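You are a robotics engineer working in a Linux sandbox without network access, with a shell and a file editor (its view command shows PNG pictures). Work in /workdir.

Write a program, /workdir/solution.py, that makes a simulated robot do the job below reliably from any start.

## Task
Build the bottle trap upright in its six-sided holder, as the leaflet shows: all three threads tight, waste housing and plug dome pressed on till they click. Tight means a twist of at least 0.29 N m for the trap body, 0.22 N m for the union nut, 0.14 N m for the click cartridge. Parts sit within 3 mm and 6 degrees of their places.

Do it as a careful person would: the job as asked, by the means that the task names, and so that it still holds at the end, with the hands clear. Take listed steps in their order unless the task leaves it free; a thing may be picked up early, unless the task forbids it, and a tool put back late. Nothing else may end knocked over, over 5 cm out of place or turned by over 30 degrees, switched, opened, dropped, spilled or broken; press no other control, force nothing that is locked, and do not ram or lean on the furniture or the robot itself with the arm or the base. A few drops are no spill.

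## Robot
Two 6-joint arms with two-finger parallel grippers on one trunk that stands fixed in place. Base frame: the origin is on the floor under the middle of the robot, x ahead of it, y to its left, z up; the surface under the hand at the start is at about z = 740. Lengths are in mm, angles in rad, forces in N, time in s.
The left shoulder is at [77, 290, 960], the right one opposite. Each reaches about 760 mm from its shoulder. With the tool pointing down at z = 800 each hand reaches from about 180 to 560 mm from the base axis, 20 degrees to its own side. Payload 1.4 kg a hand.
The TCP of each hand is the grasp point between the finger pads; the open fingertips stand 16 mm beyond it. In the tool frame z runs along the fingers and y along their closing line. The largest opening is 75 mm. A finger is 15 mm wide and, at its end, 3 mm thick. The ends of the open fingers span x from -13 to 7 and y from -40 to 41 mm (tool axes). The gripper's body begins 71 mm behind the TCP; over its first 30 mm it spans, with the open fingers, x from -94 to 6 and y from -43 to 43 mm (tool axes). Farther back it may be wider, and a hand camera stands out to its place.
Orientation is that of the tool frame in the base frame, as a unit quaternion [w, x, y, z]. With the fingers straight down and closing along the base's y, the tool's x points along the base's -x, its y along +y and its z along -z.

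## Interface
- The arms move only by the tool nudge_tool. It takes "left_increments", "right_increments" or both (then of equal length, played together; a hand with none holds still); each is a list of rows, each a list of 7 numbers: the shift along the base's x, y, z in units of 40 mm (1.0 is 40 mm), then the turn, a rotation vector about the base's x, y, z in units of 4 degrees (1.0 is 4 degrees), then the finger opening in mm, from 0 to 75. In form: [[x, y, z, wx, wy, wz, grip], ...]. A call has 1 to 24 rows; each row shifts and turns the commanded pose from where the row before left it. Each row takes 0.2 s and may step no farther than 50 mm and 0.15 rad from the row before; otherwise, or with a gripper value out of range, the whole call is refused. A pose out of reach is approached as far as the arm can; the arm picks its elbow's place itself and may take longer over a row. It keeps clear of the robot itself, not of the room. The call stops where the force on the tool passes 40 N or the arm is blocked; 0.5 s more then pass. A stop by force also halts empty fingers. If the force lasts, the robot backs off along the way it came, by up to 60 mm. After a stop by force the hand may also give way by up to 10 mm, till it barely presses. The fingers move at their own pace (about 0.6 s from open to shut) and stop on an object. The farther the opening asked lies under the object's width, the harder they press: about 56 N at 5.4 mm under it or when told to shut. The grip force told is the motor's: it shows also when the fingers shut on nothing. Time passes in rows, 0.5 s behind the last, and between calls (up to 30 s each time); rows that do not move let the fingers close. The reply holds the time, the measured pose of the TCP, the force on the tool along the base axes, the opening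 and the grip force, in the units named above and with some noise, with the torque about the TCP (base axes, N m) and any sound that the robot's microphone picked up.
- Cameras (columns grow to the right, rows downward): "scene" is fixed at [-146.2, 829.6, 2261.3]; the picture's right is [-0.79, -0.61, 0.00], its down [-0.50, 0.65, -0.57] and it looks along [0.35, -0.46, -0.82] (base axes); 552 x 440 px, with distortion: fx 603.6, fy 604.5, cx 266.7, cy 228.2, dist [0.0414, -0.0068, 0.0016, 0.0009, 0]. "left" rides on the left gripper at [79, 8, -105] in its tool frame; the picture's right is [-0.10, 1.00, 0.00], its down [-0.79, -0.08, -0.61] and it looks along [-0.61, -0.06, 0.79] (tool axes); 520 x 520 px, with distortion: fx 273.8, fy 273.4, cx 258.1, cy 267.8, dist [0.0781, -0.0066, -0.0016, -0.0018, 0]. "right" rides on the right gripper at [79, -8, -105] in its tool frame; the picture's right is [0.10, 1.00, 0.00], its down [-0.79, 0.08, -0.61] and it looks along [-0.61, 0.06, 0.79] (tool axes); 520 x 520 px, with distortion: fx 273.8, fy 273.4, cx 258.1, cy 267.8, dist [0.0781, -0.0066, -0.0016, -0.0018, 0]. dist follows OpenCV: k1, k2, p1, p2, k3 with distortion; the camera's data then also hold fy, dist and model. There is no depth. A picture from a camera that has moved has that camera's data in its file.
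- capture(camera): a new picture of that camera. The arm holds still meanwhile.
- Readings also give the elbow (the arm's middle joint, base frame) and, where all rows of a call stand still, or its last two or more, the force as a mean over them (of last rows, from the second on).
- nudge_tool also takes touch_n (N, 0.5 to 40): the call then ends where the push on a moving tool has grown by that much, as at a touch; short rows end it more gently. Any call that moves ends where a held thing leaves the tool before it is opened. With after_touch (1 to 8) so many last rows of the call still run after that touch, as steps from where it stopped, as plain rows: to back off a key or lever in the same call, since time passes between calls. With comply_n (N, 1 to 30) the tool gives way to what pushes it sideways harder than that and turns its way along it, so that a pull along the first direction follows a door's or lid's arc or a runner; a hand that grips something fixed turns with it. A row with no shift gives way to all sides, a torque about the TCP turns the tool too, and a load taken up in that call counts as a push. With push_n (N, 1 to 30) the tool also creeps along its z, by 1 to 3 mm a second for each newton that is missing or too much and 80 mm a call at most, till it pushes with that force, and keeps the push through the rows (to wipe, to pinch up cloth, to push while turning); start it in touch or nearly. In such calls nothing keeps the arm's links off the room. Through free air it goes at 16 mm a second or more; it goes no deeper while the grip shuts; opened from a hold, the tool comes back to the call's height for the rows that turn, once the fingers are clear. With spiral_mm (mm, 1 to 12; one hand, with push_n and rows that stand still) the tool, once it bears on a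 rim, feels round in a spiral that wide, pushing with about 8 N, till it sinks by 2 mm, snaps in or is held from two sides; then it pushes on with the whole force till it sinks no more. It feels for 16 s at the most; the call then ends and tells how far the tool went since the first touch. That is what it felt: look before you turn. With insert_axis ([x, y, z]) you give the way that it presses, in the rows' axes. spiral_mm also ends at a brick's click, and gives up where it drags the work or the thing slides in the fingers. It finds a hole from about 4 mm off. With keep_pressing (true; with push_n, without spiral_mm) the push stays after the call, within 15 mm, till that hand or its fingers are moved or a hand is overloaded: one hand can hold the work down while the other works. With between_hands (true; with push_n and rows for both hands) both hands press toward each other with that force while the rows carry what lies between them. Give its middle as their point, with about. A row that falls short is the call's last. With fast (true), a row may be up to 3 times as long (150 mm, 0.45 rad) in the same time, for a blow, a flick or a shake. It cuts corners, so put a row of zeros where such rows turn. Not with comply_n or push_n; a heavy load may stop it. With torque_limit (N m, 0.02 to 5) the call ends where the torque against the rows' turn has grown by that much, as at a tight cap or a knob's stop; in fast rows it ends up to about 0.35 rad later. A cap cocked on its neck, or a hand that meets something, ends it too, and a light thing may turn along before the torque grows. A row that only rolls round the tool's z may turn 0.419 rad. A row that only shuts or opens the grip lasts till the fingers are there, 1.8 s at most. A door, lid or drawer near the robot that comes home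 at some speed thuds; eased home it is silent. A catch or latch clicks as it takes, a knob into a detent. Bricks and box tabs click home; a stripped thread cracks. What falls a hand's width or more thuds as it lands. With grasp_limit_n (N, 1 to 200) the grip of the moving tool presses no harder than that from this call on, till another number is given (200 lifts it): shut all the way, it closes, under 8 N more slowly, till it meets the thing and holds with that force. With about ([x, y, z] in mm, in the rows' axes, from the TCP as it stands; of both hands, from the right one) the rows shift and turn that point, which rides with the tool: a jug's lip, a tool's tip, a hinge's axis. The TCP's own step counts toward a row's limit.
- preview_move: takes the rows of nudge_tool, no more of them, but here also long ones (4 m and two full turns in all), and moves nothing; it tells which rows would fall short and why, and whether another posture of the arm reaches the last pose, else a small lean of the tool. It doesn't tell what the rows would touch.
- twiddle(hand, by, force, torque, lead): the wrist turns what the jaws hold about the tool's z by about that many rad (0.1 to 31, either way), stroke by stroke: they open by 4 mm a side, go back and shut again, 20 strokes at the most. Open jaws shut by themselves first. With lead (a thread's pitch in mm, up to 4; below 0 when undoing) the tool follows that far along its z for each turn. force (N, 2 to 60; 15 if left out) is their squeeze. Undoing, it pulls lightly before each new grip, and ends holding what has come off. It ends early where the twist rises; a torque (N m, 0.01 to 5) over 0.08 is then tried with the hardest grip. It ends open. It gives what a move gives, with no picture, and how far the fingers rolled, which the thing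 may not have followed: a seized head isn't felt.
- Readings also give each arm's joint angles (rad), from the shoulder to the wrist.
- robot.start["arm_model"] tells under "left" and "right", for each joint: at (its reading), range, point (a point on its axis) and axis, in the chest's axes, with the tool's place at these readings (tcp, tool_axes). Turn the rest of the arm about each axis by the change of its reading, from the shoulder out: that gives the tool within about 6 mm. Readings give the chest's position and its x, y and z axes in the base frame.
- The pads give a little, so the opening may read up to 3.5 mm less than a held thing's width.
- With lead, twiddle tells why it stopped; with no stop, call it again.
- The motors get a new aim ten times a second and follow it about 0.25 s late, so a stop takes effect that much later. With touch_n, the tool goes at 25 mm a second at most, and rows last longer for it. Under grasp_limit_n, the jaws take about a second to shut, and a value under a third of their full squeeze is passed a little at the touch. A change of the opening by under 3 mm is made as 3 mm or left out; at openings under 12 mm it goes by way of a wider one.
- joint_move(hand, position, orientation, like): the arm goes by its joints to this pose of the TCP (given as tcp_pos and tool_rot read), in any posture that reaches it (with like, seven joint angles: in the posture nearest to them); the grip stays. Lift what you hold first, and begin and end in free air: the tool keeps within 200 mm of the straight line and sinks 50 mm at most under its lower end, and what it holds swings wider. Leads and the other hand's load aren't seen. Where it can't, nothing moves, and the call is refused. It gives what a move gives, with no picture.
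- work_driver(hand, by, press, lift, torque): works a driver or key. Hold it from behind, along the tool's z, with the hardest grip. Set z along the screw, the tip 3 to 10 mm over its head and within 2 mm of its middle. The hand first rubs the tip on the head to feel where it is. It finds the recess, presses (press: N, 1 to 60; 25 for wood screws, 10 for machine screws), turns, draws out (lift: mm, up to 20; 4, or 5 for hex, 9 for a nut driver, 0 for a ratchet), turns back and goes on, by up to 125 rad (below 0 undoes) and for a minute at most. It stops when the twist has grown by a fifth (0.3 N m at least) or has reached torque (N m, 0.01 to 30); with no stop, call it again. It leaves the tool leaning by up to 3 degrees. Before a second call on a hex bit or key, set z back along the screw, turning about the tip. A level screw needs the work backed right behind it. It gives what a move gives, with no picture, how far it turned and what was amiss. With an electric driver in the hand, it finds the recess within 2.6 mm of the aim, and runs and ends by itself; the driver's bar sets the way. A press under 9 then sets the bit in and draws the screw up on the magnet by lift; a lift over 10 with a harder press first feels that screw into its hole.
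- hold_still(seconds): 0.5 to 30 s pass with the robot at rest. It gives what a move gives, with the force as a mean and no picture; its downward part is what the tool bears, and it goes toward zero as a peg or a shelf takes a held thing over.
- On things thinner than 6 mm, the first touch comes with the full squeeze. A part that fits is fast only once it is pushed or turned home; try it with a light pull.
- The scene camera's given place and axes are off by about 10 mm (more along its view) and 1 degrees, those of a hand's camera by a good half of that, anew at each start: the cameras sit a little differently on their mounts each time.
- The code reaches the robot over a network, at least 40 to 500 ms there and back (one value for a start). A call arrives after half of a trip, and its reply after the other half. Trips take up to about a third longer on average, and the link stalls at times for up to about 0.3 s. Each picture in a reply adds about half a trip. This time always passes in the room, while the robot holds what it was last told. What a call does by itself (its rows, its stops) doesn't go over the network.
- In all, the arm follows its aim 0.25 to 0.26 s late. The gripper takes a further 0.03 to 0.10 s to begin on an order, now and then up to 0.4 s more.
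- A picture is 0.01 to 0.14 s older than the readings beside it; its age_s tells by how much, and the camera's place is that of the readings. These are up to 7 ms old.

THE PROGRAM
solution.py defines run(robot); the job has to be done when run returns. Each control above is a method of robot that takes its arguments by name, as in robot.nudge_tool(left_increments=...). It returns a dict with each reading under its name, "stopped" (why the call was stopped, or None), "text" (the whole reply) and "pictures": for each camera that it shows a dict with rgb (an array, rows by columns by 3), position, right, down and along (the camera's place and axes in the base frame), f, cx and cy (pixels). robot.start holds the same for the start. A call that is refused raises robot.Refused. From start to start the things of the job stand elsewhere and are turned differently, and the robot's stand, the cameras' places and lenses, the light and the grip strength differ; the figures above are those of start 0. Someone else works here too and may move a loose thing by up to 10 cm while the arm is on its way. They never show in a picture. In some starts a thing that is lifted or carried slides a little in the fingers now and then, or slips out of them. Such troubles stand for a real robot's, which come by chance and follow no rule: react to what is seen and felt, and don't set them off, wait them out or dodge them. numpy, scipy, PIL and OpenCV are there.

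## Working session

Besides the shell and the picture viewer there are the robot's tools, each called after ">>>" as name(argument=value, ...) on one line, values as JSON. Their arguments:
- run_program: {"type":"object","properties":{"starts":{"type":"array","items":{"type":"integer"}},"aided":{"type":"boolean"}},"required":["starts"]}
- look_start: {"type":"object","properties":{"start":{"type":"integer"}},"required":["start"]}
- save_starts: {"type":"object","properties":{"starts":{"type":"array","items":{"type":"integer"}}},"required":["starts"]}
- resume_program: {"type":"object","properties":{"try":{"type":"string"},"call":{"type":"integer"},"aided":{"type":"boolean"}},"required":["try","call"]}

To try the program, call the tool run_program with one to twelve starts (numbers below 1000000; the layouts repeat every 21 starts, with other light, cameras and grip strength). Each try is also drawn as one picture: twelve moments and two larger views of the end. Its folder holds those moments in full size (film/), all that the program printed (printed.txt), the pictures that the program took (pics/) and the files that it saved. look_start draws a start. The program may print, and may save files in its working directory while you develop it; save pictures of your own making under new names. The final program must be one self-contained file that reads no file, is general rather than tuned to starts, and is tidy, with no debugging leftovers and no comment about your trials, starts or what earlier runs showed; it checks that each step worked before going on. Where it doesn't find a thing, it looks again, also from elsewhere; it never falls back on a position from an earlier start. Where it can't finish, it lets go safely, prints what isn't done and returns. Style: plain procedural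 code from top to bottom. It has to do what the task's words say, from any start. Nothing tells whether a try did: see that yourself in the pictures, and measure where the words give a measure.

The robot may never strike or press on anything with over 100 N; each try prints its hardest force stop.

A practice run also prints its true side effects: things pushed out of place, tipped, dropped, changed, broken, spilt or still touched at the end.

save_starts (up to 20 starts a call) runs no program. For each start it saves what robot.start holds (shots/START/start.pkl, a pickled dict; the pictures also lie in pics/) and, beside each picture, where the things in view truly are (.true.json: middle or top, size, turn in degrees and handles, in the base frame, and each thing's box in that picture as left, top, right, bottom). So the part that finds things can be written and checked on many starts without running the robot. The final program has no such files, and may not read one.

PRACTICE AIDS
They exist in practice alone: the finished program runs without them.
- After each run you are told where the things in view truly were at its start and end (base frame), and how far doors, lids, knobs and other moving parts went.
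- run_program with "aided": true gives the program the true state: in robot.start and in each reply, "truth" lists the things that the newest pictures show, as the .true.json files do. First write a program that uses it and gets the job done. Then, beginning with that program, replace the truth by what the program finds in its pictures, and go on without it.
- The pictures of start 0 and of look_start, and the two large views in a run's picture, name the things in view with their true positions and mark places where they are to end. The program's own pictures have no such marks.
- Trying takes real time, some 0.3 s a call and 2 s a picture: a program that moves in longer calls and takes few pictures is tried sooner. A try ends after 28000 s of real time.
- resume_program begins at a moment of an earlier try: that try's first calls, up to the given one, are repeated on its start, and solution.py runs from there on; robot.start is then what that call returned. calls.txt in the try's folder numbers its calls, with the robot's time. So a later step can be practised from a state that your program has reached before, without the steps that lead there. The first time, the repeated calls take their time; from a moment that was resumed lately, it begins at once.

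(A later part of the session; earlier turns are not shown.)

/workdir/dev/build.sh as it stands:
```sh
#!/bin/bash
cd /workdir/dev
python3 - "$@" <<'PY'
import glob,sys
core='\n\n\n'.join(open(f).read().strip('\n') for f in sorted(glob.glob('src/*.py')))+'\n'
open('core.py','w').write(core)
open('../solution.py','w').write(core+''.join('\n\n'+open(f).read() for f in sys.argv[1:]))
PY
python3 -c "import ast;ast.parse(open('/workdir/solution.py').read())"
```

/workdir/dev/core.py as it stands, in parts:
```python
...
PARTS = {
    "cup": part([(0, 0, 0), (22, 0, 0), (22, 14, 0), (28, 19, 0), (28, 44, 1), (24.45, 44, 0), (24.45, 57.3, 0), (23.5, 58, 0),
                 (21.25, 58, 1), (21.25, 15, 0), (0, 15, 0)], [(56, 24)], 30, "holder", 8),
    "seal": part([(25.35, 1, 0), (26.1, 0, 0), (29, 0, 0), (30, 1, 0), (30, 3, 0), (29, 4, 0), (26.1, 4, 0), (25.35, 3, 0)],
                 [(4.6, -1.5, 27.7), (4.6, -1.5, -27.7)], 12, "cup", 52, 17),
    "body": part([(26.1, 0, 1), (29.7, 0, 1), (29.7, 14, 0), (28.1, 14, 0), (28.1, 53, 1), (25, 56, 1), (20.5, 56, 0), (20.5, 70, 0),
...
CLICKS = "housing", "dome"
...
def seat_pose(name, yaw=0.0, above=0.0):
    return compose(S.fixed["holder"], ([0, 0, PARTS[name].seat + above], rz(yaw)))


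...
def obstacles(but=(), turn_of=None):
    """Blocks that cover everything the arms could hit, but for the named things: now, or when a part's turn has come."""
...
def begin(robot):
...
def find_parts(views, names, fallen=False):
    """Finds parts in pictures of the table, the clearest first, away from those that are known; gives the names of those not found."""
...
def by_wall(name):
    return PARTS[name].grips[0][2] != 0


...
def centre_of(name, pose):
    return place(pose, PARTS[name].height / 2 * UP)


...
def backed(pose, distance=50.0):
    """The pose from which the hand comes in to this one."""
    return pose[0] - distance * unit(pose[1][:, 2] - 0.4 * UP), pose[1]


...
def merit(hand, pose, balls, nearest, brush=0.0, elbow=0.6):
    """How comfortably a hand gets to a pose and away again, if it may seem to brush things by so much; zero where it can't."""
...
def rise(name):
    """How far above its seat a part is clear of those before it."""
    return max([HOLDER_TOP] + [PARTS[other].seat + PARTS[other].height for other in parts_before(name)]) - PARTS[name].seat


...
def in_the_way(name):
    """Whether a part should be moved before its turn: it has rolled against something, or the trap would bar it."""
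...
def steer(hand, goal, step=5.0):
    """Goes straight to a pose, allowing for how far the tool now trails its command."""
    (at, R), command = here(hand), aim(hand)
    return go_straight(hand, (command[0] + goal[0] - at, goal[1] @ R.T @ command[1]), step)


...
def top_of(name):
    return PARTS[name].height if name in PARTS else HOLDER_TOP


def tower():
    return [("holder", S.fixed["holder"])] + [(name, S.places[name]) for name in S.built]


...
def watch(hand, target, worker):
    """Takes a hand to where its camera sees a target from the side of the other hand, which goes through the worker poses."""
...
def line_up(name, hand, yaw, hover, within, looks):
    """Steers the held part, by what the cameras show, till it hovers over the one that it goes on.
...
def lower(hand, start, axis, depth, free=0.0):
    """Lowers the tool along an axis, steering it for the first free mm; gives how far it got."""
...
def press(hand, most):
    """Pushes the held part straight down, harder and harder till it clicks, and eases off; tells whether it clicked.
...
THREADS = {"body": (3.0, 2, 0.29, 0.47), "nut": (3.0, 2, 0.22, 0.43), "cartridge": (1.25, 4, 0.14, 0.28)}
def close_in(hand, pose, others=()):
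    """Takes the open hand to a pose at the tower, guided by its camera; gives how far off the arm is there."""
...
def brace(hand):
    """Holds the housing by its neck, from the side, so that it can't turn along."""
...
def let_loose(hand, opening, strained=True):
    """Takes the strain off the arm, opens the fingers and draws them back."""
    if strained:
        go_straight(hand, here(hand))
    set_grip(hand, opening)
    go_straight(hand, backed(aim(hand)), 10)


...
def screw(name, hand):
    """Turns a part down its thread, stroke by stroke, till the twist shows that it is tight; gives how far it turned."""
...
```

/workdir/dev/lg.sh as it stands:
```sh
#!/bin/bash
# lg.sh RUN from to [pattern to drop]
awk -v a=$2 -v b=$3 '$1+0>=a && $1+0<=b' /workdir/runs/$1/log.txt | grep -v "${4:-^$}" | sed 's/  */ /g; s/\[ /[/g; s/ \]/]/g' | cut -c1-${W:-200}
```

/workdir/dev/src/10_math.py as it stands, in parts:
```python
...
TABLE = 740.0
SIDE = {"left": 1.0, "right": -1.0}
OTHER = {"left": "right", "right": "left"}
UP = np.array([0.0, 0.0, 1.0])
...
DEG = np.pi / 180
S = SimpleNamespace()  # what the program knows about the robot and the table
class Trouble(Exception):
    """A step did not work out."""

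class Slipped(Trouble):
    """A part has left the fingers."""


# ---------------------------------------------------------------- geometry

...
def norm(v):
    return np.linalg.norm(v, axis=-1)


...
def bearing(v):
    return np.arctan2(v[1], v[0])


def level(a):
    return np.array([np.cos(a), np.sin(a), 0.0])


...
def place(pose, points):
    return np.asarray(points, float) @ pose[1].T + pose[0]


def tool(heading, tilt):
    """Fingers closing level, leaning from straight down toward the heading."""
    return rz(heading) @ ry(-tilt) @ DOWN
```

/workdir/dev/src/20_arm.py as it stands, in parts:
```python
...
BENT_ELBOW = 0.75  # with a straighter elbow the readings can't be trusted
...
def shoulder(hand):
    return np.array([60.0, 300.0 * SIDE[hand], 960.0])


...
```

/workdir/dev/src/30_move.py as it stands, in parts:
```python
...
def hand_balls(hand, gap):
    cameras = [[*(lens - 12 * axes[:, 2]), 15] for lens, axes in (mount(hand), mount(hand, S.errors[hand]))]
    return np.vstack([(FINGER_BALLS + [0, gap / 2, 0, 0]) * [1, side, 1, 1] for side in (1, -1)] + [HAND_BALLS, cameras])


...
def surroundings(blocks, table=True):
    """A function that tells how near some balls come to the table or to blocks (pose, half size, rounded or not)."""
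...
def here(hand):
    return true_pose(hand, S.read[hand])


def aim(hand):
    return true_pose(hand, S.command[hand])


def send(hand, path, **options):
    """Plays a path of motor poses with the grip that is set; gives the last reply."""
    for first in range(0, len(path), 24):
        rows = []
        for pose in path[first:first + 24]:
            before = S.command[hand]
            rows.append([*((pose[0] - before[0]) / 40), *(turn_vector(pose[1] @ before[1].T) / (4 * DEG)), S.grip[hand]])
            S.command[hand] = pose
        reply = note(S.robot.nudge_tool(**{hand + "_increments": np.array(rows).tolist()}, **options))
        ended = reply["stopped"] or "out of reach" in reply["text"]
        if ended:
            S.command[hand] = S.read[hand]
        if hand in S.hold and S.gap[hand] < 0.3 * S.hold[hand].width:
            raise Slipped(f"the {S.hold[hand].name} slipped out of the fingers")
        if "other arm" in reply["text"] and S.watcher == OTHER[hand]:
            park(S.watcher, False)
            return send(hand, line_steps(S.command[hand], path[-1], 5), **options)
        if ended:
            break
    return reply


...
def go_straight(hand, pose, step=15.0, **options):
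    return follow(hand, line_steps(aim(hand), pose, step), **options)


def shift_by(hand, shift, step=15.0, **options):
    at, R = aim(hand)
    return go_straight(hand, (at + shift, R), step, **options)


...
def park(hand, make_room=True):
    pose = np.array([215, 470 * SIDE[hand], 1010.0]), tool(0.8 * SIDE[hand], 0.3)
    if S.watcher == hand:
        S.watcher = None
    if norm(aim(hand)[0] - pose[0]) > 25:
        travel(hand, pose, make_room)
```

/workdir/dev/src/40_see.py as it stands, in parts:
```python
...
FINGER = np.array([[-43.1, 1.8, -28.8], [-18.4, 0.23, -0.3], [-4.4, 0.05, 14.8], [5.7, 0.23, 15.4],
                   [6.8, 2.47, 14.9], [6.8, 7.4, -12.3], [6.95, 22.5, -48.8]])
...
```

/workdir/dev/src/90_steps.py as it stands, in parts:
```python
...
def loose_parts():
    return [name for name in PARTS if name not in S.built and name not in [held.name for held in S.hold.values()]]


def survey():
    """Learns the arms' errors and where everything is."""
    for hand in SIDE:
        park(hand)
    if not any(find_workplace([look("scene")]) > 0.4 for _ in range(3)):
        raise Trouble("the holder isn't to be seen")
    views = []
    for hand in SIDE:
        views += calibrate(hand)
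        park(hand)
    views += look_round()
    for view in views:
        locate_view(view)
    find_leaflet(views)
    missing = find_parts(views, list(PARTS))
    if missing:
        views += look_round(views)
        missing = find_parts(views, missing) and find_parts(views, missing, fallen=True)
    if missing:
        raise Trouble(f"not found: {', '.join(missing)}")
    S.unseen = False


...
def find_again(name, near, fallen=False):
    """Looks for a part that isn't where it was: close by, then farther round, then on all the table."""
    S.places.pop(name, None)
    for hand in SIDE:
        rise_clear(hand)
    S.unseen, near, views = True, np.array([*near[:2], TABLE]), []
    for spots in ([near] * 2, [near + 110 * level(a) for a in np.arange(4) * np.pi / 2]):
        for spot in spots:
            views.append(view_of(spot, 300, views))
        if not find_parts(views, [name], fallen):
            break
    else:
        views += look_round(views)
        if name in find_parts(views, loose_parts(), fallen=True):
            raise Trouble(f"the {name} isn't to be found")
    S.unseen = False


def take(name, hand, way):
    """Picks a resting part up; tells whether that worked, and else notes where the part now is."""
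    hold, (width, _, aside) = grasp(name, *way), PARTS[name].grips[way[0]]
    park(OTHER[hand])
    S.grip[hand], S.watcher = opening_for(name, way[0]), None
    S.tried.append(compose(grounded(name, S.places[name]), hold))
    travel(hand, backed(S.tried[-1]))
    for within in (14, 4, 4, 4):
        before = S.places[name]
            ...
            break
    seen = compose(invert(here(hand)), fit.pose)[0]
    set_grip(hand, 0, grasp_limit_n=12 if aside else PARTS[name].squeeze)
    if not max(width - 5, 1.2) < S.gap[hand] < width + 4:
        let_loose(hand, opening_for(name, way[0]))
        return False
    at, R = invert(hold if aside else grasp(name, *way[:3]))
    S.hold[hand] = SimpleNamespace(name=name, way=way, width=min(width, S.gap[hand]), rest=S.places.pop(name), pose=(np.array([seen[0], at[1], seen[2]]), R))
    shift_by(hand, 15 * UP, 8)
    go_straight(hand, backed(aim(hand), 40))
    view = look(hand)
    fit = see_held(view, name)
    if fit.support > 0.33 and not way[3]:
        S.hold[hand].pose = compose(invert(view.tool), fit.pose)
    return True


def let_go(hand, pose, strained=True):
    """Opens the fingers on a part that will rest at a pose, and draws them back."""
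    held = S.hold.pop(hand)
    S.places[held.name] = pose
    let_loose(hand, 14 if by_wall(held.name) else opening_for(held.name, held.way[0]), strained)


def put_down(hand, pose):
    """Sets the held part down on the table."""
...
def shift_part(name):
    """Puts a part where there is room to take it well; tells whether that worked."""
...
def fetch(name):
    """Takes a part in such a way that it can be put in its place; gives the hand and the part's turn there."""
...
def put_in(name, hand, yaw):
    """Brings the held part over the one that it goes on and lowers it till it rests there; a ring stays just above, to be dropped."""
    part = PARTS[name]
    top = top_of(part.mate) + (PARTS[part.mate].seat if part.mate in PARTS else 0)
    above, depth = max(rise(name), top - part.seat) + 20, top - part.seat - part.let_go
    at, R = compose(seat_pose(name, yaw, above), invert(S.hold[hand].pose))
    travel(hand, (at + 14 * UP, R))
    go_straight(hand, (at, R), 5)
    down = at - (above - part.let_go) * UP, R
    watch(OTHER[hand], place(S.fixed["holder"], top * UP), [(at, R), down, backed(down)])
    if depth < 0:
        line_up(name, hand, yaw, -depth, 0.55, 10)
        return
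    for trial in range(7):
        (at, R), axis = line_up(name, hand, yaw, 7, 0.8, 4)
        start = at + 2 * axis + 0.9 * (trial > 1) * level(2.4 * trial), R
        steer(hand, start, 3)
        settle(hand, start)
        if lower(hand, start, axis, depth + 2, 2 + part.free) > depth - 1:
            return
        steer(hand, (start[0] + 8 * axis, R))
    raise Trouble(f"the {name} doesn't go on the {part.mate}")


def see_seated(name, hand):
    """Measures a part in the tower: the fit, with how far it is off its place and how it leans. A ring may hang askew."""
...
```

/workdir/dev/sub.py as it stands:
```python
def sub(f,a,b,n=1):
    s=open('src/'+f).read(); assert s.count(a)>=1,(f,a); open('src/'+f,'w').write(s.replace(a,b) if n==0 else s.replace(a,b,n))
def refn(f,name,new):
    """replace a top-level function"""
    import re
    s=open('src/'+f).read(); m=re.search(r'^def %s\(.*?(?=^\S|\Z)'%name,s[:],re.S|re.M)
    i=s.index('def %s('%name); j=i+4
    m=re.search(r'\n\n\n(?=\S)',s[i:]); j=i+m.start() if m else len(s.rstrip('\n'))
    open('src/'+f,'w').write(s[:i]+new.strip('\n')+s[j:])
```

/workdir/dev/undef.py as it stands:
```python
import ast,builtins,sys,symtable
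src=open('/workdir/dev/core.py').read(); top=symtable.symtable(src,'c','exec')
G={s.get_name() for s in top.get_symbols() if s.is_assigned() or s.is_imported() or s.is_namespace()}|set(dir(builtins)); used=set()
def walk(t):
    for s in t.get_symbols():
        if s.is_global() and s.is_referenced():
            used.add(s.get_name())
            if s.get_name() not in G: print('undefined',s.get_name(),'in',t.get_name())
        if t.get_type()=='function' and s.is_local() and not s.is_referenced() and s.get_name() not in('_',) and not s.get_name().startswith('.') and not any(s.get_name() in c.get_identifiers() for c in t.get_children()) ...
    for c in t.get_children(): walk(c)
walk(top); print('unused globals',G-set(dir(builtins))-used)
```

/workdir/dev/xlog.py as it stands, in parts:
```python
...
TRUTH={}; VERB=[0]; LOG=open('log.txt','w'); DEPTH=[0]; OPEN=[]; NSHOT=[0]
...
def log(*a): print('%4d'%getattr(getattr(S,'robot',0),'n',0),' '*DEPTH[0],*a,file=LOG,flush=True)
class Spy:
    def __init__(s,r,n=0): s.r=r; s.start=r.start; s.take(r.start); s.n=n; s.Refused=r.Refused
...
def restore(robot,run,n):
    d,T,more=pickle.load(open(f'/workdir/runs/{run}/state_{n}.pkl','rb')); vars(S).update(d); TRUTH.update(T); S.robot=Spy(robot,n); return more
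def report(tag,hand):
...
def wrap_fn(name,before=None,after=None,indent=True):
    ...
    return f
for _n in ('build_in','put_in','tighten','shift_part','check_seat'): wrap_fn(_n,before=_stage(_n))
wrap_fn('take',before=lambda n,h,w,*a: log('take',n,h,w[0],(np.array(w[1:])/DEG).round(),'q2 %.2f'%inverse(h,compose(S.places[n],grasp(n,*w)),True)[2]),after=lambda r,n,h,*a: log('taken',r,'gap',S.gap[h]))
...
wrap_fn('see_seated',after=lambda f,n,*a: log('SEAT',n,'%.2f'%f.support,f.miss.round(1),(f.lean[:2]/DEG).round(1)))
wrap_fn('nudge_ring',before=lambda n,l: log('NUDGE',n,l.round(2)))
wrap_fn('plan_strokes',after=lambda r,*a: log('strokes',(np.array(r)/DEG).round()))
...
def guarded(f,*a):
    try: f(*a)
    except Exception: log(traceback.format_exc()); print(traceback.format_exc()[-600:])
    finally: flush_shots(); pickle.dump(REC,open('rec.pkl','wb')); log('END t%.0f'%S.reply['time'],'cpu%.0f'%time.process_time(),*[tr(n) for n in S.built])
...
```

```bash
cd /workdir/dev; W=170 ./lg.sh 046_start21 88 136 ' reg ' | head -24; awk '$1>=97 && $1<=104' ../runs/046_start21/calls.txt; sleep 45; cat p1.txt p2.txt | cut -c1-330
```

```text
 88 found 40 missing [] cup 0.67[625. -137. 764.] seal 0.94[466. -167. 754.] body 0.69[330. 280. 769.] tube 0.44[520. 242. 786.] washer 0.71[466. -246. 757.] nut 0.60[421
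 88 holder [518.99 -0.51 740.] 0.035028118688956125 leaflet [708.79 61.85 739.54] T[cup [625.0, -140.0] yaw -100.0 tilt 0 z [740.0, 798.0]] T[seal [465.0, -167.0] yaw -90
 88 ===== build_in cup t150 cpu51
 88 direct cup 48 0.94
 88 take cup right 0 [330. 37. 0.] q2 1.22
 91 resting cup 14 0.66/226 [-2.3 0.4 1.7] [-0. 0.1 0.8] T[cup [625.0, -140.0] yaw -100.0 tilt 0 z [740.0, 798.0]]
 98 resting cup 4 0.53/193 [0.4 -0.1 0.3] [0. 0.1 0.3] T[cup [625.0, -140.0] yaw -100.0 tilt 0 z [740.0, 798.0]]
 101 !! stopped in row 3 (right hand): the held thing left the tool; the commanded pose is now the measured one stopped in row 3 (right hand): the held thing left the too
 102 held cup 0.11/142 [0.2 0. 0.1] [0. -0. -0.] gap 25.3 T[cup [564.0, -105.0] yaw -128.0 tilt 90 z [730.0, 806.0]]
 102 taken True gap 25.3
 102 ===== put_in cup right t200 cpu53
 103 FIND AGAIN cup [514. -6. 831.] T[cup [564.0, -105.0] yaw -128.0 tilt 90 z [730.0, 806.0]]
 109 found 2 missing [] cup 0.68[564. -106. 766.]
 109 found again [587. -123. 765.] [-0.79 0.61 0.01] T[cup [564.0, -105.0] yaw -128.0 tilt 90 z [730.0, 806.0]]
 109 direct cup 49 0.21
 109 ===== shift_part cup t209 cpu61
 109 move cup 0.86 [265. -25. 768.]
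 109 take cup left 0 [89. -42. 0.] q2 1.08
 114 resting cup 14 0.68/168 [0.6 0.7 0.8] [0.9 -1.4 -0.2] T[cup [564.0, -105.0] yaw -128.0 tilt 90 z [730.0, 806.0]]
 123 resting cup 4 0.67/170 [-0.6 -0.7 -2.3] [1.8 2.3 -0.7] T[cup [564.0, -105.0] yaw -128.0 tilt 90 z [730.0, 806.0]]
 130 resting cup 4 0.71/152 [0.7 0.3 0.5] [0.4 0.4 0.1] T[cup [564.0, -105.0] yaw -128.0 tilt 90 z [730.0, 806.0]]
 135 held cup 0.76/136 [0.6 -0.1 0.9] [-0.1 -0. -0.1] gap 55.5 T[cup [544.0, -89.0] yaw -127.0 tilt 89 z [773.0, 850.0]]
 135 taken True gap 55.5
97 193.9 s nudge_tool
98 194.1 s capture
99 196.2 s nudge_tool
100 197.3 s nudge_tool
101 199.6 s nudge_tool
102 199.8 s capture
103 202.1 s nudge_tool
104 203.4 s nudge_tool
16 body[r445] (0.00|0.99)mvr1/114/0 0.62 r0/54/0; strainer[r175] (0.00|1.00)mvr0/-12/0 1.00 r0/30/0; cartridge[r413] (0.00|0.91)mvr1/-102/0 0.59 r0/60/0 26s
3 EARLY(cup) cartridge 0.27 r2/-96/0; body[r645] (0.14|0.29)mvr0/84/0 0.49 r0/54/0; housing[r707] (0.00|0.78)mvr0/61/0 1.00 r0/30/0 22s
8 housing[r595] (0.00|1.00)mvl0/37/0 1.00 r0/30/0 16s
9 EARLY(cup) cartridge 0.93 r0/120/0; body[r439] (0.17|0.99)mvl1/114/0 0.65 l0/48/0 20s
```

```bash
cd /workdir/dev; cat p1.txt p2.txt | cut -c1-260; pgrep -c -f t10.py; grep -n "def press_ring\|def nudge_ring\|def recover" src/*.py
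```

```text
16 body[r445] (0.00|0.99)mvr1/114/0 0.62 r0/54/0; strainer[r175] (0.00|1.00)mvr0/-12/0 1.00 r0/30/0; cartridge[r413] (0.00|0.91)mvr1/-102/0 0.59 r0/60/0 26s
3 EARLY(cup) cartridge 0.27 r2/-96/0; body[r645] (0.14|0.29)mvr0/84/0 0.49 r0/54/0; housing[r707] (0.00|0.78)mvr0/61/0 1.00 r0/30/0 22s
20 body[r551] (0.00|0.99)mvl1/132/0 0.48 r0/54/0; tube[r652] (0.00|1.00)mvl0/52/0 1.00 r0/30/0 26s
5 EARLY(cup) strainer 1.00 r0/22/0; body[r299] (0.29|0.97)mvl0/-48/0 0.40 r0/48/0 21s
0 cartridge[r685] (0.00|0.07)mvr2/-42/16 0.44 r0/60/0 16s
1 cartridge[r588] (0.00|0.70)mvr1/126/0 0.58 r0/78/0 23s
2 strainer[r713] (0.00|0.06)mvr1/68/90 0.95 l0/30/0; cartridge[r554] (0.00|0.96)mvl0/-54/0 0.42 l0/60/0 37s
4 cartridge[r584] (0.20|0.28)mvr2/-42/16 0.61 l0/60/0 23s
6 body[r565] (0.00|0.98)mvl0/-54/0 0.51 l0/48/0; cartridge[r505] (0.18|0.84)mvr1/108/0 0.63 r0/60/0 39s
7 body[r406] 0.36 l0/90/0; cartridge[r461] (0.00|0.96)mvr0/-78/0 0.50 r0/60/0; dome[r545] (0.00|1.00)mvr0/22/0 0.91 l0/37/0 13s
8 housing[r595] (0.00|1.00)mvl0/37/0 1.00 r0/30/0 16s
9 EARLY(cup) cartridge 0.93 r0/120/0; body[r439] (0.17|0.99)mvl1/114/0 0.65 l0/48/0 20s
10 body[r337] (0.00|0.96)mvl0/-54/0 0.45 l0/48/0; cartridge[r611] (0.00|0.80)mvr0/-54/0 0.53 l0/84/0 26s
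11 dome[r418] (0.00|1.00)mvr0/12/0 0.94 l0/37/0 20s
12 EARLY(cup) cartridge 0.99 r0/-90/0 25s
13 body[r622] (0.00|0.63)mvr0/-54/0 0.49 r0/48/0 11s
14 body[r467] 0.38 l0/78/0 6s
15 cartridge[r593] (0.00|0.72)mvr0/132/0 0.60 r0/60/0; dome[r314] (0.00|1.00)mvr0/-12/0 0.94 l0/37/0 37s
17 cartridge[r518] (0.00|0.96)mvr1/108/0 0.65 r0/60/0 22s
18 housing[r531] (0.00|1.00)mvl0/22/0 1.00 r0/30/0; cartridge[r576] (0.00|0.76)mvr0/126/0 0.59 r0/72/0 23s
19 body[r416] 0.33 l0/84/0; cartridge[r456] (0.00|1.00)mvr0/102/0 0.53 r0/84/0; dome[r552] (0.00|1.00)mvr0/37/0 0.94 l0/37/0 67s
0
src/90_steps.py:184:def nudge_ring(name, low):
```

```bash
cd /workdir/dev; export OMP_NUM_THREADS=1; cp -r src /tmp/src_bak4; python3 - <<'E'
exec(open('sub.py').read())
sub('10_math.py','''class Slipped(Trouble):
    """A part has left the fingers."""


''','')
sub('30_move.py','''        if hand in S.hold and S.gap[hand] < 0.3 * S.hold[hand].width:
            raise Slipped(f"the {S.hold[hand].name} slipped out of the fingers")
''','''        if hand in S.hold and (S.gap[hand] < 0.3 * S.hold[hand].width or "left the tool" in reply["text"]):
            S.lost_at, S.grip[hand] = here(hand)[0], 75.0
            raise Trouble(f"the {S.hold.pop(hand).name} slipped out of the fingers")
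''')
sub('90_steps.py','''        missing = find_parts(views, missing) and find_parts(views, missing, fallen=True)
    if missing:
        raise Trouble(f"not found: {', '.join(missing)}")
    S.unseen = False
''','''        missing = find_parts(views, missing)
        find_parts(views, missing, fallen=True)
    S.unseen, S.lost_at = False, S.fixed["holder"][0]
''')
sub('90_steps.py','''    S.unseen, near, views = True, np.array([*near[:2], TABLE]), []
    for spots in ([near] * 2, [near + 110 * level(a) for a in np.arange(4) * np.pi / 2]):''','''    S.unseen, S.lost_at, views = True, np.array([*near[:2], TABLE]), []
    for spots in ([S.lost_at] * 2, [S.lost_at + 110 * level(a) for a in np.arange(4) * np.pi / 2]):''')
sub('90_steps.py','''def take(name''','''def lift(hand):
    """Lifts the held part off the table, or clear of the tower."""
    foot, (top_name, top_pose) = place(here(hand), S.hold[hand].pose[0]), tower()[-1]
    top = max(top_pose[0][2] + top_of(top_name), seat_pose(S.hold[hand].name, above=rise(S.hold[hand].name))[0][2])
    shift_by(hand, (15 + max(top - foot[2], 0) * over_tower(foot)) * UP, 8)


def take(name''')
sub('90_steps.py','''    shift_by(hand, 15 * UP, 8)
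    go_straight(hand, backed(aim(hand), 40))''','''    lift(hand)
    go_straight(hand, backed(aim(hand), 40))''')
sub('90_steps.py','''    foot, (top_name, top_pose) = place(here(hand), S.hold[hand].pose[0]), tower()[-1]
    top = max(top_pose[0][2] + top_of(top_name), seat_pose(S.hold[hand].name, above=rise(S.hold[hand].name))[0][2])
    shift_by(hand, (15 + max(top - foot[2], 0) * over_tower(foot)) * UP, 8)
''','''    foot = place(here(hand), S.hold[hand].pose[0])
    top = max(pose[0][2] + top_of(name) for name, pose in tower())
    shift_by(hand, (15 + max(top - foot[2], 0) * (norm((foot - S.fixed["holder"][0])[:2]) < 20)) * UP, 8)
''')
sub('90_steps.py','''        line_up(name, hand, yaw, -depth, 0.55, 10)''','''        line_up(name, hand, yaw, -depth, 0.8, 6)''')
s=open('src/90_steps.py').read(); i=s.index('def nudge_ring')
open('src/90_steps.py','w').write(s[:i]+'''def press_ring(name, hand, low):
    """Presses a ring down with the open fingers, one on its high side and one on its low side."""
    part, choices = PARTS[name], []
    opening, seated = 2 * part.grips[0][2] - 2.4, seat_pose(name)[0] + part.height * UP
    nearest, balls = surroundings(obstacles([name, part.mate])), hand_balls(hand, opening)
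    for aside in np.arange(0, 360, 10) * DEG:
        for tilt in (12, 22, 30, 43, 56):
            R = tool(bearing(low) + aside, tilt * DEG)
            pose = seated - R @ (FINGER[3] * [1, 0, 1]), R
            choices.append((merit(hand, pose, balls, nearest, elbow=BENT_ELBOW) * (0.1 + np.sin(aside) ** 2) * np.cos(tilt * DEG), pose))
    worth, (at, R) = max(choices, key=lambda choice: choice[0])
    if worth:
        S.grip[hand], depth = opening, rise(name) + 3
        start = at + depth * UP + close_in(hand, (at + depth * UP, R), [(name, S.places[name])]), R
        lower(hand, start, UP, depth, 4)
        steer(hand, start)
        go_straight(hand, backed(aim(hand)), 10)


def flatten_ring(name, hand):
    """Presses a ring down till it clearly lies flat."""
    for trial in range(3):
        fit = see_seated(name, hand)
        askew = norm(fit.lean) > 3 * DEG
        if not askew and fit.support > (0.35 if trial else 0.58):
            break
        press_ring(name, hand, fit.lean if askew else aim(hand)[1][:, 1])


def check_seat(name, hand, above=0.0):
    """Tells whether a part sits at most so far over its place, looking again from elsewhere if it doesn't seem to; gives the best fit too."""
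    fits, play = [], 3 if by_wall(name) else 1
    for trial in range(4):
        if trial:
            hand = S.watcher or hand
            watch(OTHER[hand], centre_of(name, S.places[name]), [aim(hand)])
        fits.append(see_seated(name, hand))
        fit = fits[-1]
        if fit.support > 0.25 and fit.miss[2] < above + 2.7 * play and norm(fit.miss[:2]) < 5 and norm(fit.lean) < 6 * DEG * play:
            return True, fit
    return False, max(fits, key=lambda fit: fit.support)


def make_way():
    """Moves the later parts that can't stay where they are."""
    for name in loose_parts()[1:]:
        for _ in range(4):
            if not in_the_way(name) or shift_part(name):
                break


def build_in(name):
    """Puts a part in its place, and presses it home if it is to click."""
    make_way()
    hand, yaw = fetch(name)
    put_in(name, hand, yaw)
    if name in CLICKS and not any(press(hand, most) for most in (28, 34)):
        raise Trouble(f"the {name} doesn't click")
    above = PARTS[name].let_go * (name in THREADS)
    let_go(hand, seat_pose(name, yaw, above), not by_wall(name))
    S.built.append(name)
    if by_wall(name):
        flatten_ring(name, hand)
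    sits, fit = check_seat(name, hand, above)
    if not sits:
        S.built.remove(name)
        S.places[name], S.lost_at = fit.pose, S.fixed["holder"][0]
        if fit.support < 0.35:
            del S.places[name]
        raise Trouble(f"the {name} doesn't sit in its place")


def tighten(name):
    """Screws a part tight with the nearer hand."""
    near = min(SIDE, key=lambda hand: norm(S.fixed["holder"][0] - shoulder(hand)))
    S.watcher = None
    park(OTHER[near])
    if name == "cartridge":
        park(near)
        brace(OTHER[near])
    screw(name, near)
    free_hands()
    S.places[name] = seat_pose(name)[0], S.places[name][1]
    if not check_seat(name, near)[0]:
        raise Trouble(f"the {name} isn't screwed home")


def free_hands():
    """Puts back what the hands carry, and lets go of what they grip."""
    for hand in SIDE:
        if hand in S.hold:
            S.command[hand] = S.read[hand]
            lift(hand)
            put_down(hand, S.hold[hand].rest)
        elif not S.grip[hand]:
            let_loose(hand, 70)


def persist(step, name, tries):
    """Does a step; where it goes wrong, frees the hands, finds what is lost and begins it again."""
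    for left in range(tries)[::-1]:
        try:
            free_hands()
            for lost in loose_parts():
                if lost not in S.places:
                    find_again(lost, S.lost_at, fallen=True)
            return step(name)
        except (Trouble, S.robot.Refused) as trouble:
            S.command = dict(S.read)
            if not left:
                raise
            print(f"{trouble}: trying again")


def run(robot):
    begin(robot)
    to_do = list(PARTS)
    try:
        survey()
        for name in PARTS:
            persist(build_in, name, 5)
            if name in THREADS:
                persist(tighten, name, 2)
            to_do.remove(name)
    except (Trouble, robot.Refused) as trouble:
        print(f"Stopped, as {trouble}. Not done: {', '.join(to_do)}")
    try:
        free_hands()
        for hand in SIDE:
            park(hand)
    except (Trouble, robot.Refused) as trouble:
        print(f"The hands aren't put away, as {trouble}")
    if not to_do:
        print("The trap is built.")
''')
s=open('xlog.py').read()
s=s.replace("""wrap_fn('nudge_ring',before=lambda n,l: log('NUDGE',n,l.round(2)))""","""wrap_fn('press_ring',before=lambda n,h,l: log('PRESS RING',n,l.round(2)))
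def _trouble(self,*a): Exception.__init__(self,*a); log('TROUBLE',*a)
Trouble.__init__=_trouble""").replace("'shift_part','check_seat')","'shift_part','check_seat','flatten_ring')")
s=s.replace("vars(S).update(d); TRUTH","vars(S).update(dict(motor={},trail={h:0. for h in SIDE},tried=[])); vars(S).update(d); TRUTH")
open('xlog.py','w').write(s)
E
./build.sh xlog.py; python3 undef.py | grep -v "unused local"; ls ../runs/046_start23 ../runs/046_start26 | grep state | tr '\n' ' '; W=150 ./lg.sh 046_start26 275 300 ' reg \|!!' | head
```

```text
unused globals {'run'}
state_103.pkl state_129.pkl state_131.pkl state_159.pkl state_202.pkl state_85.pkl state_119.pkl state_177.pkl state_202.pkl state_204.pkl state_224.pkl state_283.pkl  277 see cup 0.66(0.49)/268 moved [0.1 -0. -0.1] at [-0. 0.1 65.9] lean [0.4 0.3] T[cup [520.0, -300.0] yaw 151.0 tilt 0 z [748.0, 806.0]]
 277 see seal 0.71(0.64)/199 moved [-0. -0.4 -0.] at [-0.6 0.1 68.8] lean [-0.1 -0.4] T[seal [519.0, -300.0] yaw -1.0 tilt 0 z [809.0, 813.0]]
 281 see cup 0.62(0.48)/265 moved [-0.1 0. 0.1] at [-0.1 0.1 66.] lean [0.4 0.4] T[cup [520.0, -300.0] yaw 151.0 tilt 0 z [748.0, 806.0]]
 281 see seal 0.69(0.60)/200 moved [0. -0.6 0.2] at [-0.3 -0.7 69.] lean [0.1 -0.2] T[seal [520.0, -301.0] yaw -1.0 tilt 0 z [809.0, 814.0]]
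 283 ===== check_seat seal right t478 cpu84
 285 see seal 0.51(0.33)/136 moved [-0. -0.6 8.] at [-0. -0.6 62.] lean [-6.6 -11.8] T[seal [520.0, -301.0] yaw -1.0 tilt 8 z [794.0, 809.0]]
 285 SEAT seal 0.51 [-0. -0.6 8.] [-6.6 -11.8]
 285 NUDGE seal [-0.49 -0.87 0.]
 298 see seal 0.59(0.59)/78 moved [0.7 -1.3 7.9] at [0.7 -1.3 61.9] lean [-10.8 -7.] T[seal [520.0, -301.0] yaw -2.0 tilt 8 z [794.0, 809.0]]
 298 SEAT seal 0.59 [0.7 -1.3 7.9] [-10.8 -7.]
```

```bash
cd /workdir/dev; cat > r1.py <<'E'
def main(robot):
    restore(robot,'046_start23',202)
    flatten_ring('seal','left' if S.watcher=='right' else 'right')
    log(check_seat('seal','left' if S.watcher=='right' else 'right')[0])
def run(robot): guarded(main,robot)
E
./build.sh xlog.py r1.py
```

```text
(no output)
```

>>> resume_program(try="046_start23", call=202, aided=true)

```text
start 23: the program ran to its end; ended at 314 s after 26 calls; force stops 0; side effects: none; picture: runs/048_start23/film.png
truly, at the start (base frame, mm): trap cup middle [345.0, 480.0, 769.0], turned 66.0 degrees; cup seal middle [460.0, -67.0, 756.0], turned -90.0 degrees; dip tube middle [500.0, 250.0, 790.0], turned -41.0 degrees; cone washer middle [465.0, -135.0, 758.0], turned -90.0 degrees; basin gasket middle [271.0, -179.0, 744.0], turned 97.0 degrees; trap body middle [365.0, 134.0, 766.0], turned -43.0 degrees; union nut middle [499.0, 351.0, 752.0], turned 89.0 degrees; waste housing middle [709.0, 383.0, 764.0], turned -10.0 degrees; click cartridge middle [545.0, -31.0, 751.0], turned -23.0 degrees; plug dome middle [347.0, -50.0, 751.0], turned -135.0 degrees
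truly, at the end (base frame, mm): trap cup middle [520.0, 100.0, 777.0], turned 31.0 degrees; cup seal middle [520.0, 101.0, 794.0], turned -25.0 degrees; dip tube middle [500.0, 250.0, 790.0], turned -41.0 degrees; cone washer middle [465.0, -135.0, 758.0], turned -90.0 degrees; basin gasket middle [271.0, -179.0, 744.0], turned 97.0 degrees; waste strainer middle [773.0, -229.0, 751.0], turned -117.0 degrees; trap body middle [365.0, 134.0, 766.0], turned -43.0 degrees; union nut middle [499.0, 351.0, 752.0], turned 89.0 degrees; waste housing middle [709.0, 383.0, 764.0], turned -10.0 degrees; click cartridge middle [545.0, -31.0, 751.0], turned -23.0 degrees; plug dome middle [347.0, -50.0, 751.0], turned -135.0 degrees; leaflet middle [734.0, 60.0, 873.0], turned -96.0 degrees
```

```bash
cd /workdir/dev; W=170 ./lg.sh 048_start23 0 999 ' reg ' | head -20
```

```text
 202 ===== flatten_ring seal left t293 cpu1
 204 see seal 0.81(0.79)/156 moved [-0.2 -0. 4.7] at [-0.2 -0. 58.7] lean [3.9 -10.1] T[seal [520.0, 100.0] yaw -25.0 tilt 10 z [790.0, 808.0]]
 204 SEAT seal 0.81 [-0.2 -0. 4.7] [3.9 -10.1]
 204 PRESS RING seal [0.07 -0.18 0.]
 222 lowered 17.2 of 17.0 at [517.9 99.5 812.6] lag [0.6 -1.4 -3.3] F [-2.1, 1.6, 4.6] T [0.06, 0.04, 0.02] gap 52.8
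 226 see seal 0.84(0.83)/154 moved [0. 0.4 -0.2] at [0. 0.4 53.8] lean [0.2 0.3] T[seal [520.0, 101.0] yaw -25.0 tilt 0 z [792.0, 796.0]]
 226 SEAT seal 0.84 [0. 0.4 -0.2] [0.2 0.3]
 226 ===== check_seat seal left t313 cpu4
 228 see seal 0.83(0.82)/154 moved [-0. 0.4 -0.1] at [-0. 0.4 53.9] lean [0.4 0.2] T[seal [520.0, 101.0] yaw -25.0 tilt 0 z [792.0, 796.0]]
 228 SEAT seal 0.83 [-0. 0.4 -0.1] [0.4 0.2]
 228 True
 228 END t313 cpu4 T[cup [520.0, 100.0] yaw 31.0 tilt 0 z [748.0, 806.0]] T[seal [520.0, 101.0] yaw -25.0 tilt 0 z [792.0, 796.0]]
```

```bash
cd /workdir/dev; ./build.sh xlog.py
```

```text
(no output)
```

>>> run_program(starts=[44,47,58,43,46,48], aided=true)

```text
start 44: the program ran to its end; ended at 1610 s after 927 calls; force stops 0; side effects: none; picture: runs/049_start44/film.png
truly, at the start (base frame, mm): trap cup middle [345.0, 480.0, 769.0], turned 66.0 degrees; cup seal middle [460.0, -67.0, 756.0], turned -90.0 degrees; dip tube middle [500.0, 250.0, 790.0], turned -41.0 degrees; cone washer middle [465.0, -135.0, 758.0], turned -90.0 degrees; basin gasket middle [271.0, -179.0, 744.0], turned 97.0 degrees; waste strainer middle [773.0, -229.0, 751.0], turned -117.0 degrees; trap body middle [365.0, 134.0, 766.0], turned -43.0 degrees; union nut middle [499.0, 351.0, 752.0], turned 89.0 degrees; waste housing middle [709.0, 383.0, 764.0], turned -10.0 degrees; click cartridge middle [545.0, -31.0, 751.0], turned -23.0 degrees; plug dome middle [347.0, -50.0, 751.0], turned -135.0 degrees
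truly, at the end (base frame, mm): trap cup middle [521.0, 100.0, 777.0], turned 30.0 degrees; dip tube middle [522.0, 100.0, 874.0], turned -72.0 degrees; basin gasket middle [521.0, 100.0, 956.0], turned 154.0 degrees; waste strainer middle [521.0, 100.0, 952.0], turned -28.0 degrees; trap body middle [527.0, 106.0, 832.0], turned 45.0 degrees; union nut middle [521.0, 100.0, 868.0], turned 49.0 degrees; waste housing middle [522.0, 100.0, 933.0], turned -36.0 degrees; click cartridge middle [522.0, 100.0, 955.0], turned 118.0 degrees; plug dome middle [522.0, 100.0, 987.0], turned -113.0 degrees
The trap is built.

start 47: the program ran to its end; ended at 2563 s after 1503 calls; force stops 0; side effects: none; picture: runs/049_start47/film.png
truly, at the start (base frame, mm): trap cup middle [475.0, -46.0, 769.0], turned -173.0 degrees; cup seal middle [465.0, -467.0, 756.0], turned -90.0 degrees; dip tube middle [613.0, 56.0, 790.0], turned 111.0 degrees; cone washer middle [461.0, -548.0, 758.0], turned -91.0 degrees; basin gasket middle [496.0, -399.0, 744.0], turned -138.0 degrees; waste strainer middle [606.0, -340.0, 751.0], turned -37.0 degrees; trap body middle [349.0, -246.0, 766.0], turned -126.0 degrees; union nut middle [368.0, -114.0, 752.0], turned -121.0 degrees; waste housing middle [614.0, -137.0, 764.0], turned -87.0 degrees; click cartridge middle [352.0, -328.0, 751.0], turned 168.0 degrees; plug dome middle [599.0, -479.0, 751.0], turned 100.0 degrees
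truly, at the end (base frame, mm): trap cup middle [520.0, -300.0, 777.0], turned 147.0 degrees; cup seal middle [440.0, -317.0, 742.0], turned 161.0 degrees; dip tube middle [520.0, -300.0, 874.0], turned 78.0 degrees; basin gasket middle [519.0, -300.0, 956.0], turned -171.0 degrees; waste strainer middle [519.0, -299.0, 952.0], turned -44.0 degrees; trap body middle [522.0, -308.0, 832.0], turned -78.0 degrees; union nut middle [520.0, -300.0, 868.0], turned -151.0 degrees; waste housing middle [520.0, -300.0, 933.0], turned -103.0 degrees; click cartridge middle [520.0, -300.0, 960.0], turned 180.0 degrees; plug dome middle [599.0, -479.0, 751.0], turned 100.0 degrees
the body doesn't go on the cup: trying again
the body doesn't go on the cup: trying again
the body doesn't go on the cup: trying again
the body doesn't sit in its place: trying again
no clear way for the left hand: trying again
Stopped, as no clear way for the left hand. Not done: cartridge, dome

start 58: the program ran to its end; ended at 1093 s after 600 calls; force stops 0; side effects: none; picture: runs/049_start58/film.png
truly, at the start (base frame, mm): trap cup middle [665.0, 25.0, 769.0], turned -127.0 degrees; cup seal middle [352.0, -305.0, 756.0], turned -135.0 degrees; dip tube middle [467.0, -5.0, 790.0], turned 70.0 degrees; cone washer middle [305.0, -353.0, 758.0], turned -134.0 degrees; basin gasket middle [531.0, -613.0, 744.0], turned -116.0 degrees; trap body middle [475.0, -131.0, 766.0], turned 95.0 degrees; union nut middle [650.0, -86.0, 752.0], turned 148.0 degrees; waste housing middle [659.0, -201.0, 764.0], turned -102.0 degrees; click cartridge middle [434.0, -478.0, 751.0], turned 21.0 degrees; plug dome middle [448.0, -371.0, 751.0], turned 103.0 degrees
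truly, at the end (base frame, mm): trap cup middle [509.0, -226.0, 777.0], turned -138.0 degrees; cup seal middle [508.0, -226.0, 794.0], turned -170.0 degrees; dip tube middle [509.0, -226.0, 874.0], turned 48.0 degrees; basin gasket middle [531.0, -613.0, 744.0], turned -116.0 degrees; trap body middle [511.0, -218.0, 832.0], turned 75.0 degrees; union nut middle [509.0, -226.0, 868.0], turned 135.0 degrees; waste housing middle [659.0, -201.0, 764.0], turned -102.0 degrees; click cartridge middle [434.0, -478.0, 751.0], turned 21.0 degrees; plug dome middle [448.0, -371.0, 751.0], turned 103.0 degrees
no clear way for the right hand: trying again
no clear way for the right hand: trying again
no clear way for the right hand: trying again
no clear way for the right hand: trying again
Stopped, as no clear way for the right hand. Not done: housing, gasket, strainer, cartridge, dome

start 43: the program ran to its end; ended at 1365 s after 970 calls; force stops 1, the hardest at 47 N; side effects: none; picture: runs/049_start43/film.png
truly, at the start (base frame, mm): trap cup middle [553.0, 189.0, 769.0], turned -149.0 degrees; cup seal middle [465.0, -167.0, 756.0], turned -90.0 degrees; cone washer middle [469.0, -237.0, 758.0], turned -91.0 degrees; basin gasket middle [352.0, -49.0, 744.0], turned 95.0 degrees; waste strainer middle [397.0, 38.0, 751.0], turned -173.0 degrees; trap body middle [317.0, 142.0, 766.0], turned 79.0 degrees; union nut middle [507.0, 373.0, 752.0], turned 146.0 degrees; waste housing middle [463.0, 271.0, 764.0], turned -91.0 degrees; click cartridge middle [644.0, -232.0, 751.0], turned 151.0 degrees; plug dome middle [672.0, -414.0, 751.0], turned 20.0 degrees
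truly, at the end (base frame, mm): trap cup middle [520.0, 0.0, 777.0], turned -150.0 degrees; dip tube middle [521.0, 0.0, 874.0], turned 136.0 degrees; basin gasket middle [520.0, 0.0, 956.0], turned 115.0 degrees; waste strainer middle [520.0, 1.0, 952.0], turned 168.0 degrees; trap body middle [527.0, 5.0, 832.0], turned 32.0 degrees; union nut middle [520.0, 0.0, 868.0], turned 98.0 degrees; waste housing middle [521.0, 0.0, 932.0], turned -128.0 degrees; click cartridge middle [521.0, 0.0, 955.0], turned -86.0 degrees; plug dome middle [521.0, 0.0, 987.0], turned 70.0 degrees
The trap is built.

start 46: the program ran to its end; ended at 2018 s after 1642 calls; force stops 0; side effects: none; picture: runs/049_start46/film.png
truly, at the start (base frame, mm): trap cup middle [582.0, 220.0, 769.0], turned -92.0 degrees; cup seal middle [465.0, -67.0, 756.0], turned -90.0 degrees; dip tube middle [535.0, 350.0, 790.0], turned 80.0 degrees; cone washer middle [461.0, -156.0, 758.0], turned -90.0 degrees; basin gasket middle [565.0, -330.0, 744.0], turned -114.0 degrees; waste strainer middle [386.0, 62.0, 751.0], turned -11.0 degrees; trap body middle [376.0, 333.0, 766.0], turned -132.0 degrees; union nut middle [645.0, 116.0, 752.0], turned 27.0 degrees; waste housing middle [482.0, 446.0, 764.0], turned -172.0 degrees; click cartridge middle [638.0, -213.0, 751.0], turned 82.0 degrees; plug dome middle [599.0, -86.0, 751.0], turned -59.0 degrees
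truly, at the end (base frame, mm): trap cup middle [521.0, 100.0, 777.0], turned -90.0 degrees; cup seal middle [456.0, 134.0, 747.0], turned -161.0 degrees; dip tube middle [521.0, 101.0, 874.0], turned 51.0 degrees; cone washer middle [521.0, 100.0, 872.0], turned -67.0 degrees; basin gasket middle [522.0, 101.0, 956.0], turned -63.0 degrees; waste strainer middle [522.0, 100.0, 952.0], turned -8.0 degrees; trap body middle [526.0, 106.0, 832.0], turned 50.0 degrees; union nut middle [521.0, 100.0, 868.0], turned 31.0 degrees; waste housing middle [521.0, 101.0, 933.0], turned 148.0 degrees; click cartridge middle [521.0, 101.0, 955.0], turned 111.0 degrees; plug dome middle [521.0, 101.0, 987.0], turned -52.0 degrees
the body doesn't go on the cup: trying again
the body doesn't show over the cup: trying again
the body doesn't go on the cup: trying again
The trap is built.

start 48: the program ran to its end; ended at 1640 s after 957 calls; force stops 0; side effects: none; picture: runs/049_start48/film.png
truly, at the start (base frame, mm): trap cup middle [423.0, 323.0, 769.0], turned 143.0 degrees; cup seal middle [465.0, -217.0, 756.0], turned -90.0 degrees; dip tube middle [541.0, 202.0, 790.0], turned -17.0 degrees; cone washer middle [465.0, -285.0, 758.0], turned -90.0 degrees; basin gasket middle [306.0, -375.0, 744.0], turned -24.0 degrees; waste strainer middle [486.0, -496.0, 751.0], turned 85.0 degrees; trap body middle [622.0, 280.0, 766.0], turned -111.0 degrees; union nut middle [398.0, -103.0, 752.0], turned -11.0 degrees; waste housing middle [501.0, 125.0, 764.0], turned 10.0 degrees; click cartridge middle [552.0, -179.0, 751.0], turned 142.0 degrees; plug dome middle [656.0, -409.0, 751.0], turned 177.0 degrees
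truly, at the end (base frame, mm): trap cup middle [520.0, -50.0, 777.0], turned 90.0 degrees; dip tube middle [520.0, -51.0, 874.0], turned -45.0 degrees; basin gasket middle [519.0, -50.0, 956.0], turned -34.0 degrees; waste strainer middle [520.0, -50.0, 952.0], turned 134.0 degrees; trap body middle [527.0, -46.0, 832.0], turned 31.0 degrees; union nut middle [520.0, -50.0, 868.0], turned -13.0 degrees; waste housing middle [520.0, -51.0, 933.0], turned -7.0 degrees; click cartridge middle [520.0, -51.0, 955.0], turned -99.0 degrees; plug dome middle [520.0, -51.0, 987.0], turned -139.0 degrees
The trap is built.
```

```bash
cd /workdir/dev; cat > sm.sh <<'E'
#!/bin/bash
# sm.sh RUN : one-line-per-step summary
python3 - "$@" <<'PY'
import sys,re
for run in sys.argv[1:]:
    out=[]
    for l in open(f'/workdir/runs/{run}/log.txt'):
        w=l.split()
        if len(w)<2 or not w[0].isdigit(): continue
        if w[1]=='=====' and w[2]=='build_in': out.append(f'| {w[0]} {w[3].upper()}')
        elif w[1]=='=====' and w[2]=='shift_part': out.append('mv:'+w[3])
        elif w[1]=='taken' and w[2]=='False': out.append(f'miss@{w[0]}')
        elif w[1]=='lowered': out.append('L' if float(w[2])>float(w[4])-3 else f'l{float(w[2]):.0f}')
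        elif w[1]=='PRESS': out.append('PR')
        elif w[1]=='SEAT': out.append('s'+w[3][1:])
        elif w[1]=='TROUBLE': out.append(f'TR@{w[0]}')
        elif w[1]=='FIND': out.append(f'FIND@{w[0]}')
        elif w[1]=='screwed': out.append(w[3]+'deg')
        elif w[1]=='pressed': out.append('click' if w[2]=='True' else 'NOCLICK')
        elif w[1]=='!!' and 'snap' not in l:
            t='F!'+w[0] if 'force' in l else 'oa' if 'other arm' in l else 'rb' if "robot's body" in l else '!'+w[0]
            if t!=out[-1] if out else True: out.append(t)
        elif w[1]=='END': out.append(f'| END {w[0]} {w[3]}')
    print(run,' '.join(out))
PY
E
chmod +x sm.sh; ./sm.sh 049_start{44,47,58,43,46,48}
```

```text
049_start44 | 85 CUP L s.73 | 128 SEAL s.84 s.84 | 185 BODY L s.62 732deg s.83 | 273 TUBE L s.64 | 323 WASHER L s.78 | 373 NUT L s.73 735deg s.70 | 485 HOUSING L click s.61 | 551 GASKET s.85 s.85 | 593 STRAINER mv:strainer l-4 L s.63 | 668 CARTRIDGE mv:cartridge L L s.74 1471deg s.73 | 865 DOME L click s.51 | END 927 cpu171
049_start47 | 116 CUP mv:strainer L L s.77 | 189 SEAL s.49 PR L s.39 PR L s.43 PR L s.42 | 293 BODY mv:body miss@312 l0 l1 l0 l0 l0 l1 l-0 TR@476 L | 497 BODY mv:body L l0 l2 l1 l0 l1 l1 l1 TR@670 L | 691 BODY l0 l1 l1 l0 l1 l0 l0 TR@830 L | 847 BODY l2 l2 L s.22 s.23 s.21 s.20 TR@941 FIND@941 | 945 BODY l1 L s.62 735deg s.78 | 1071 TUBE L s.73 | 1115 WASHER L s.53 | 1170 NUT L s.45 733deg s.76 | 1288 HOUSING L click s.68 | 1353 GASKET s.79 s.79 | 1399 STRAINER L s.66 | 1443 CARTRIDGE L s.66 TR@1503 TR@1503 | END 1503 cpu283
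049_start58 | 87 CUP L s.64 | 140 SEAL s.57 PR L s.70 s.70 | 200 BODY mv:body l11 L s.63 732deg s.75 | 338 TUBE L s.57 | 393 WASHER L s.67 | 452 NUT l19 L s.71 737deg s.75 | 598 HOUSING TR@598 | 598 HOUSING TR@598 | 598 HOUSING TR@598 | 598 HOUSING TR@598 | 598 HOUSING TR@598 | END 600 cpu125
049_start43 | 86 CUP L s.72 | 143 SEAL s.50 PR L s.77 s.77 | 222 BODY L s.60 738deg s.63 | 320 TUBE L s.63 | 382 WASHER L s.66 | 437 NUT L s.70 735deg s.70 | 566 HOUSING L click s.60 | 627 GASKET s.68 s.68 | 673 STRAINER L s.58 | 726 CARTRIDGE mv:cartridge L F!750 L s.55 1474deg s.47 | 908 DOME L click s.51 | END 970 cpu155
049_start46 | 88 CUP L s.68 | 134 SEAL s.73 PR L s.50 s.50 | 206 BODY l1 l1 l1 l0 l0 l1 l1 TR@397 L | 417 BODY mv:body l8 l0 l1 l0 l0 l1 TR@596 L | 614 BODY l0 l0 l-2 l-1 l-0 l-2 l-1 TR@770 L | 791 BODY L s.69 737deg s.71 | 894 TUBE L s.57 | 960 WASHER L s.68 | 1024 NUT L s.74 733deg s.60 | 1141 HOUSING L click s.64 | 1198 GASKET s.76 s.76 | 1247 STRAINER L s.60 | 1296 CARTRIDGE mv:cartridge l11 l28 l21 l22 l22 L s.74 1445deg s.58 | 1586 DOME L click s.54 | END 1642 cpu252
049_start48 | 85 CUP L s.74 | 131 SEAL s.77 s.83 | 182 BODY mv:body miss@203 mv:body L L s.70 733deg s.75 | 329 TUBE L s.62 | 392 WASHER L s.70 | 446 NUT L s.68 730deg s.73 | 553 HOUSING L click s.66 | 617 GASKET s.76 s.78 | 652 STRAINER FIND@656 miss@662 L s.65 | 702 CARTRIDGE mv:cartridge L L s.67 1467deg s.52 | 890 DOME L click s.58 | END 957 cpu174
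```

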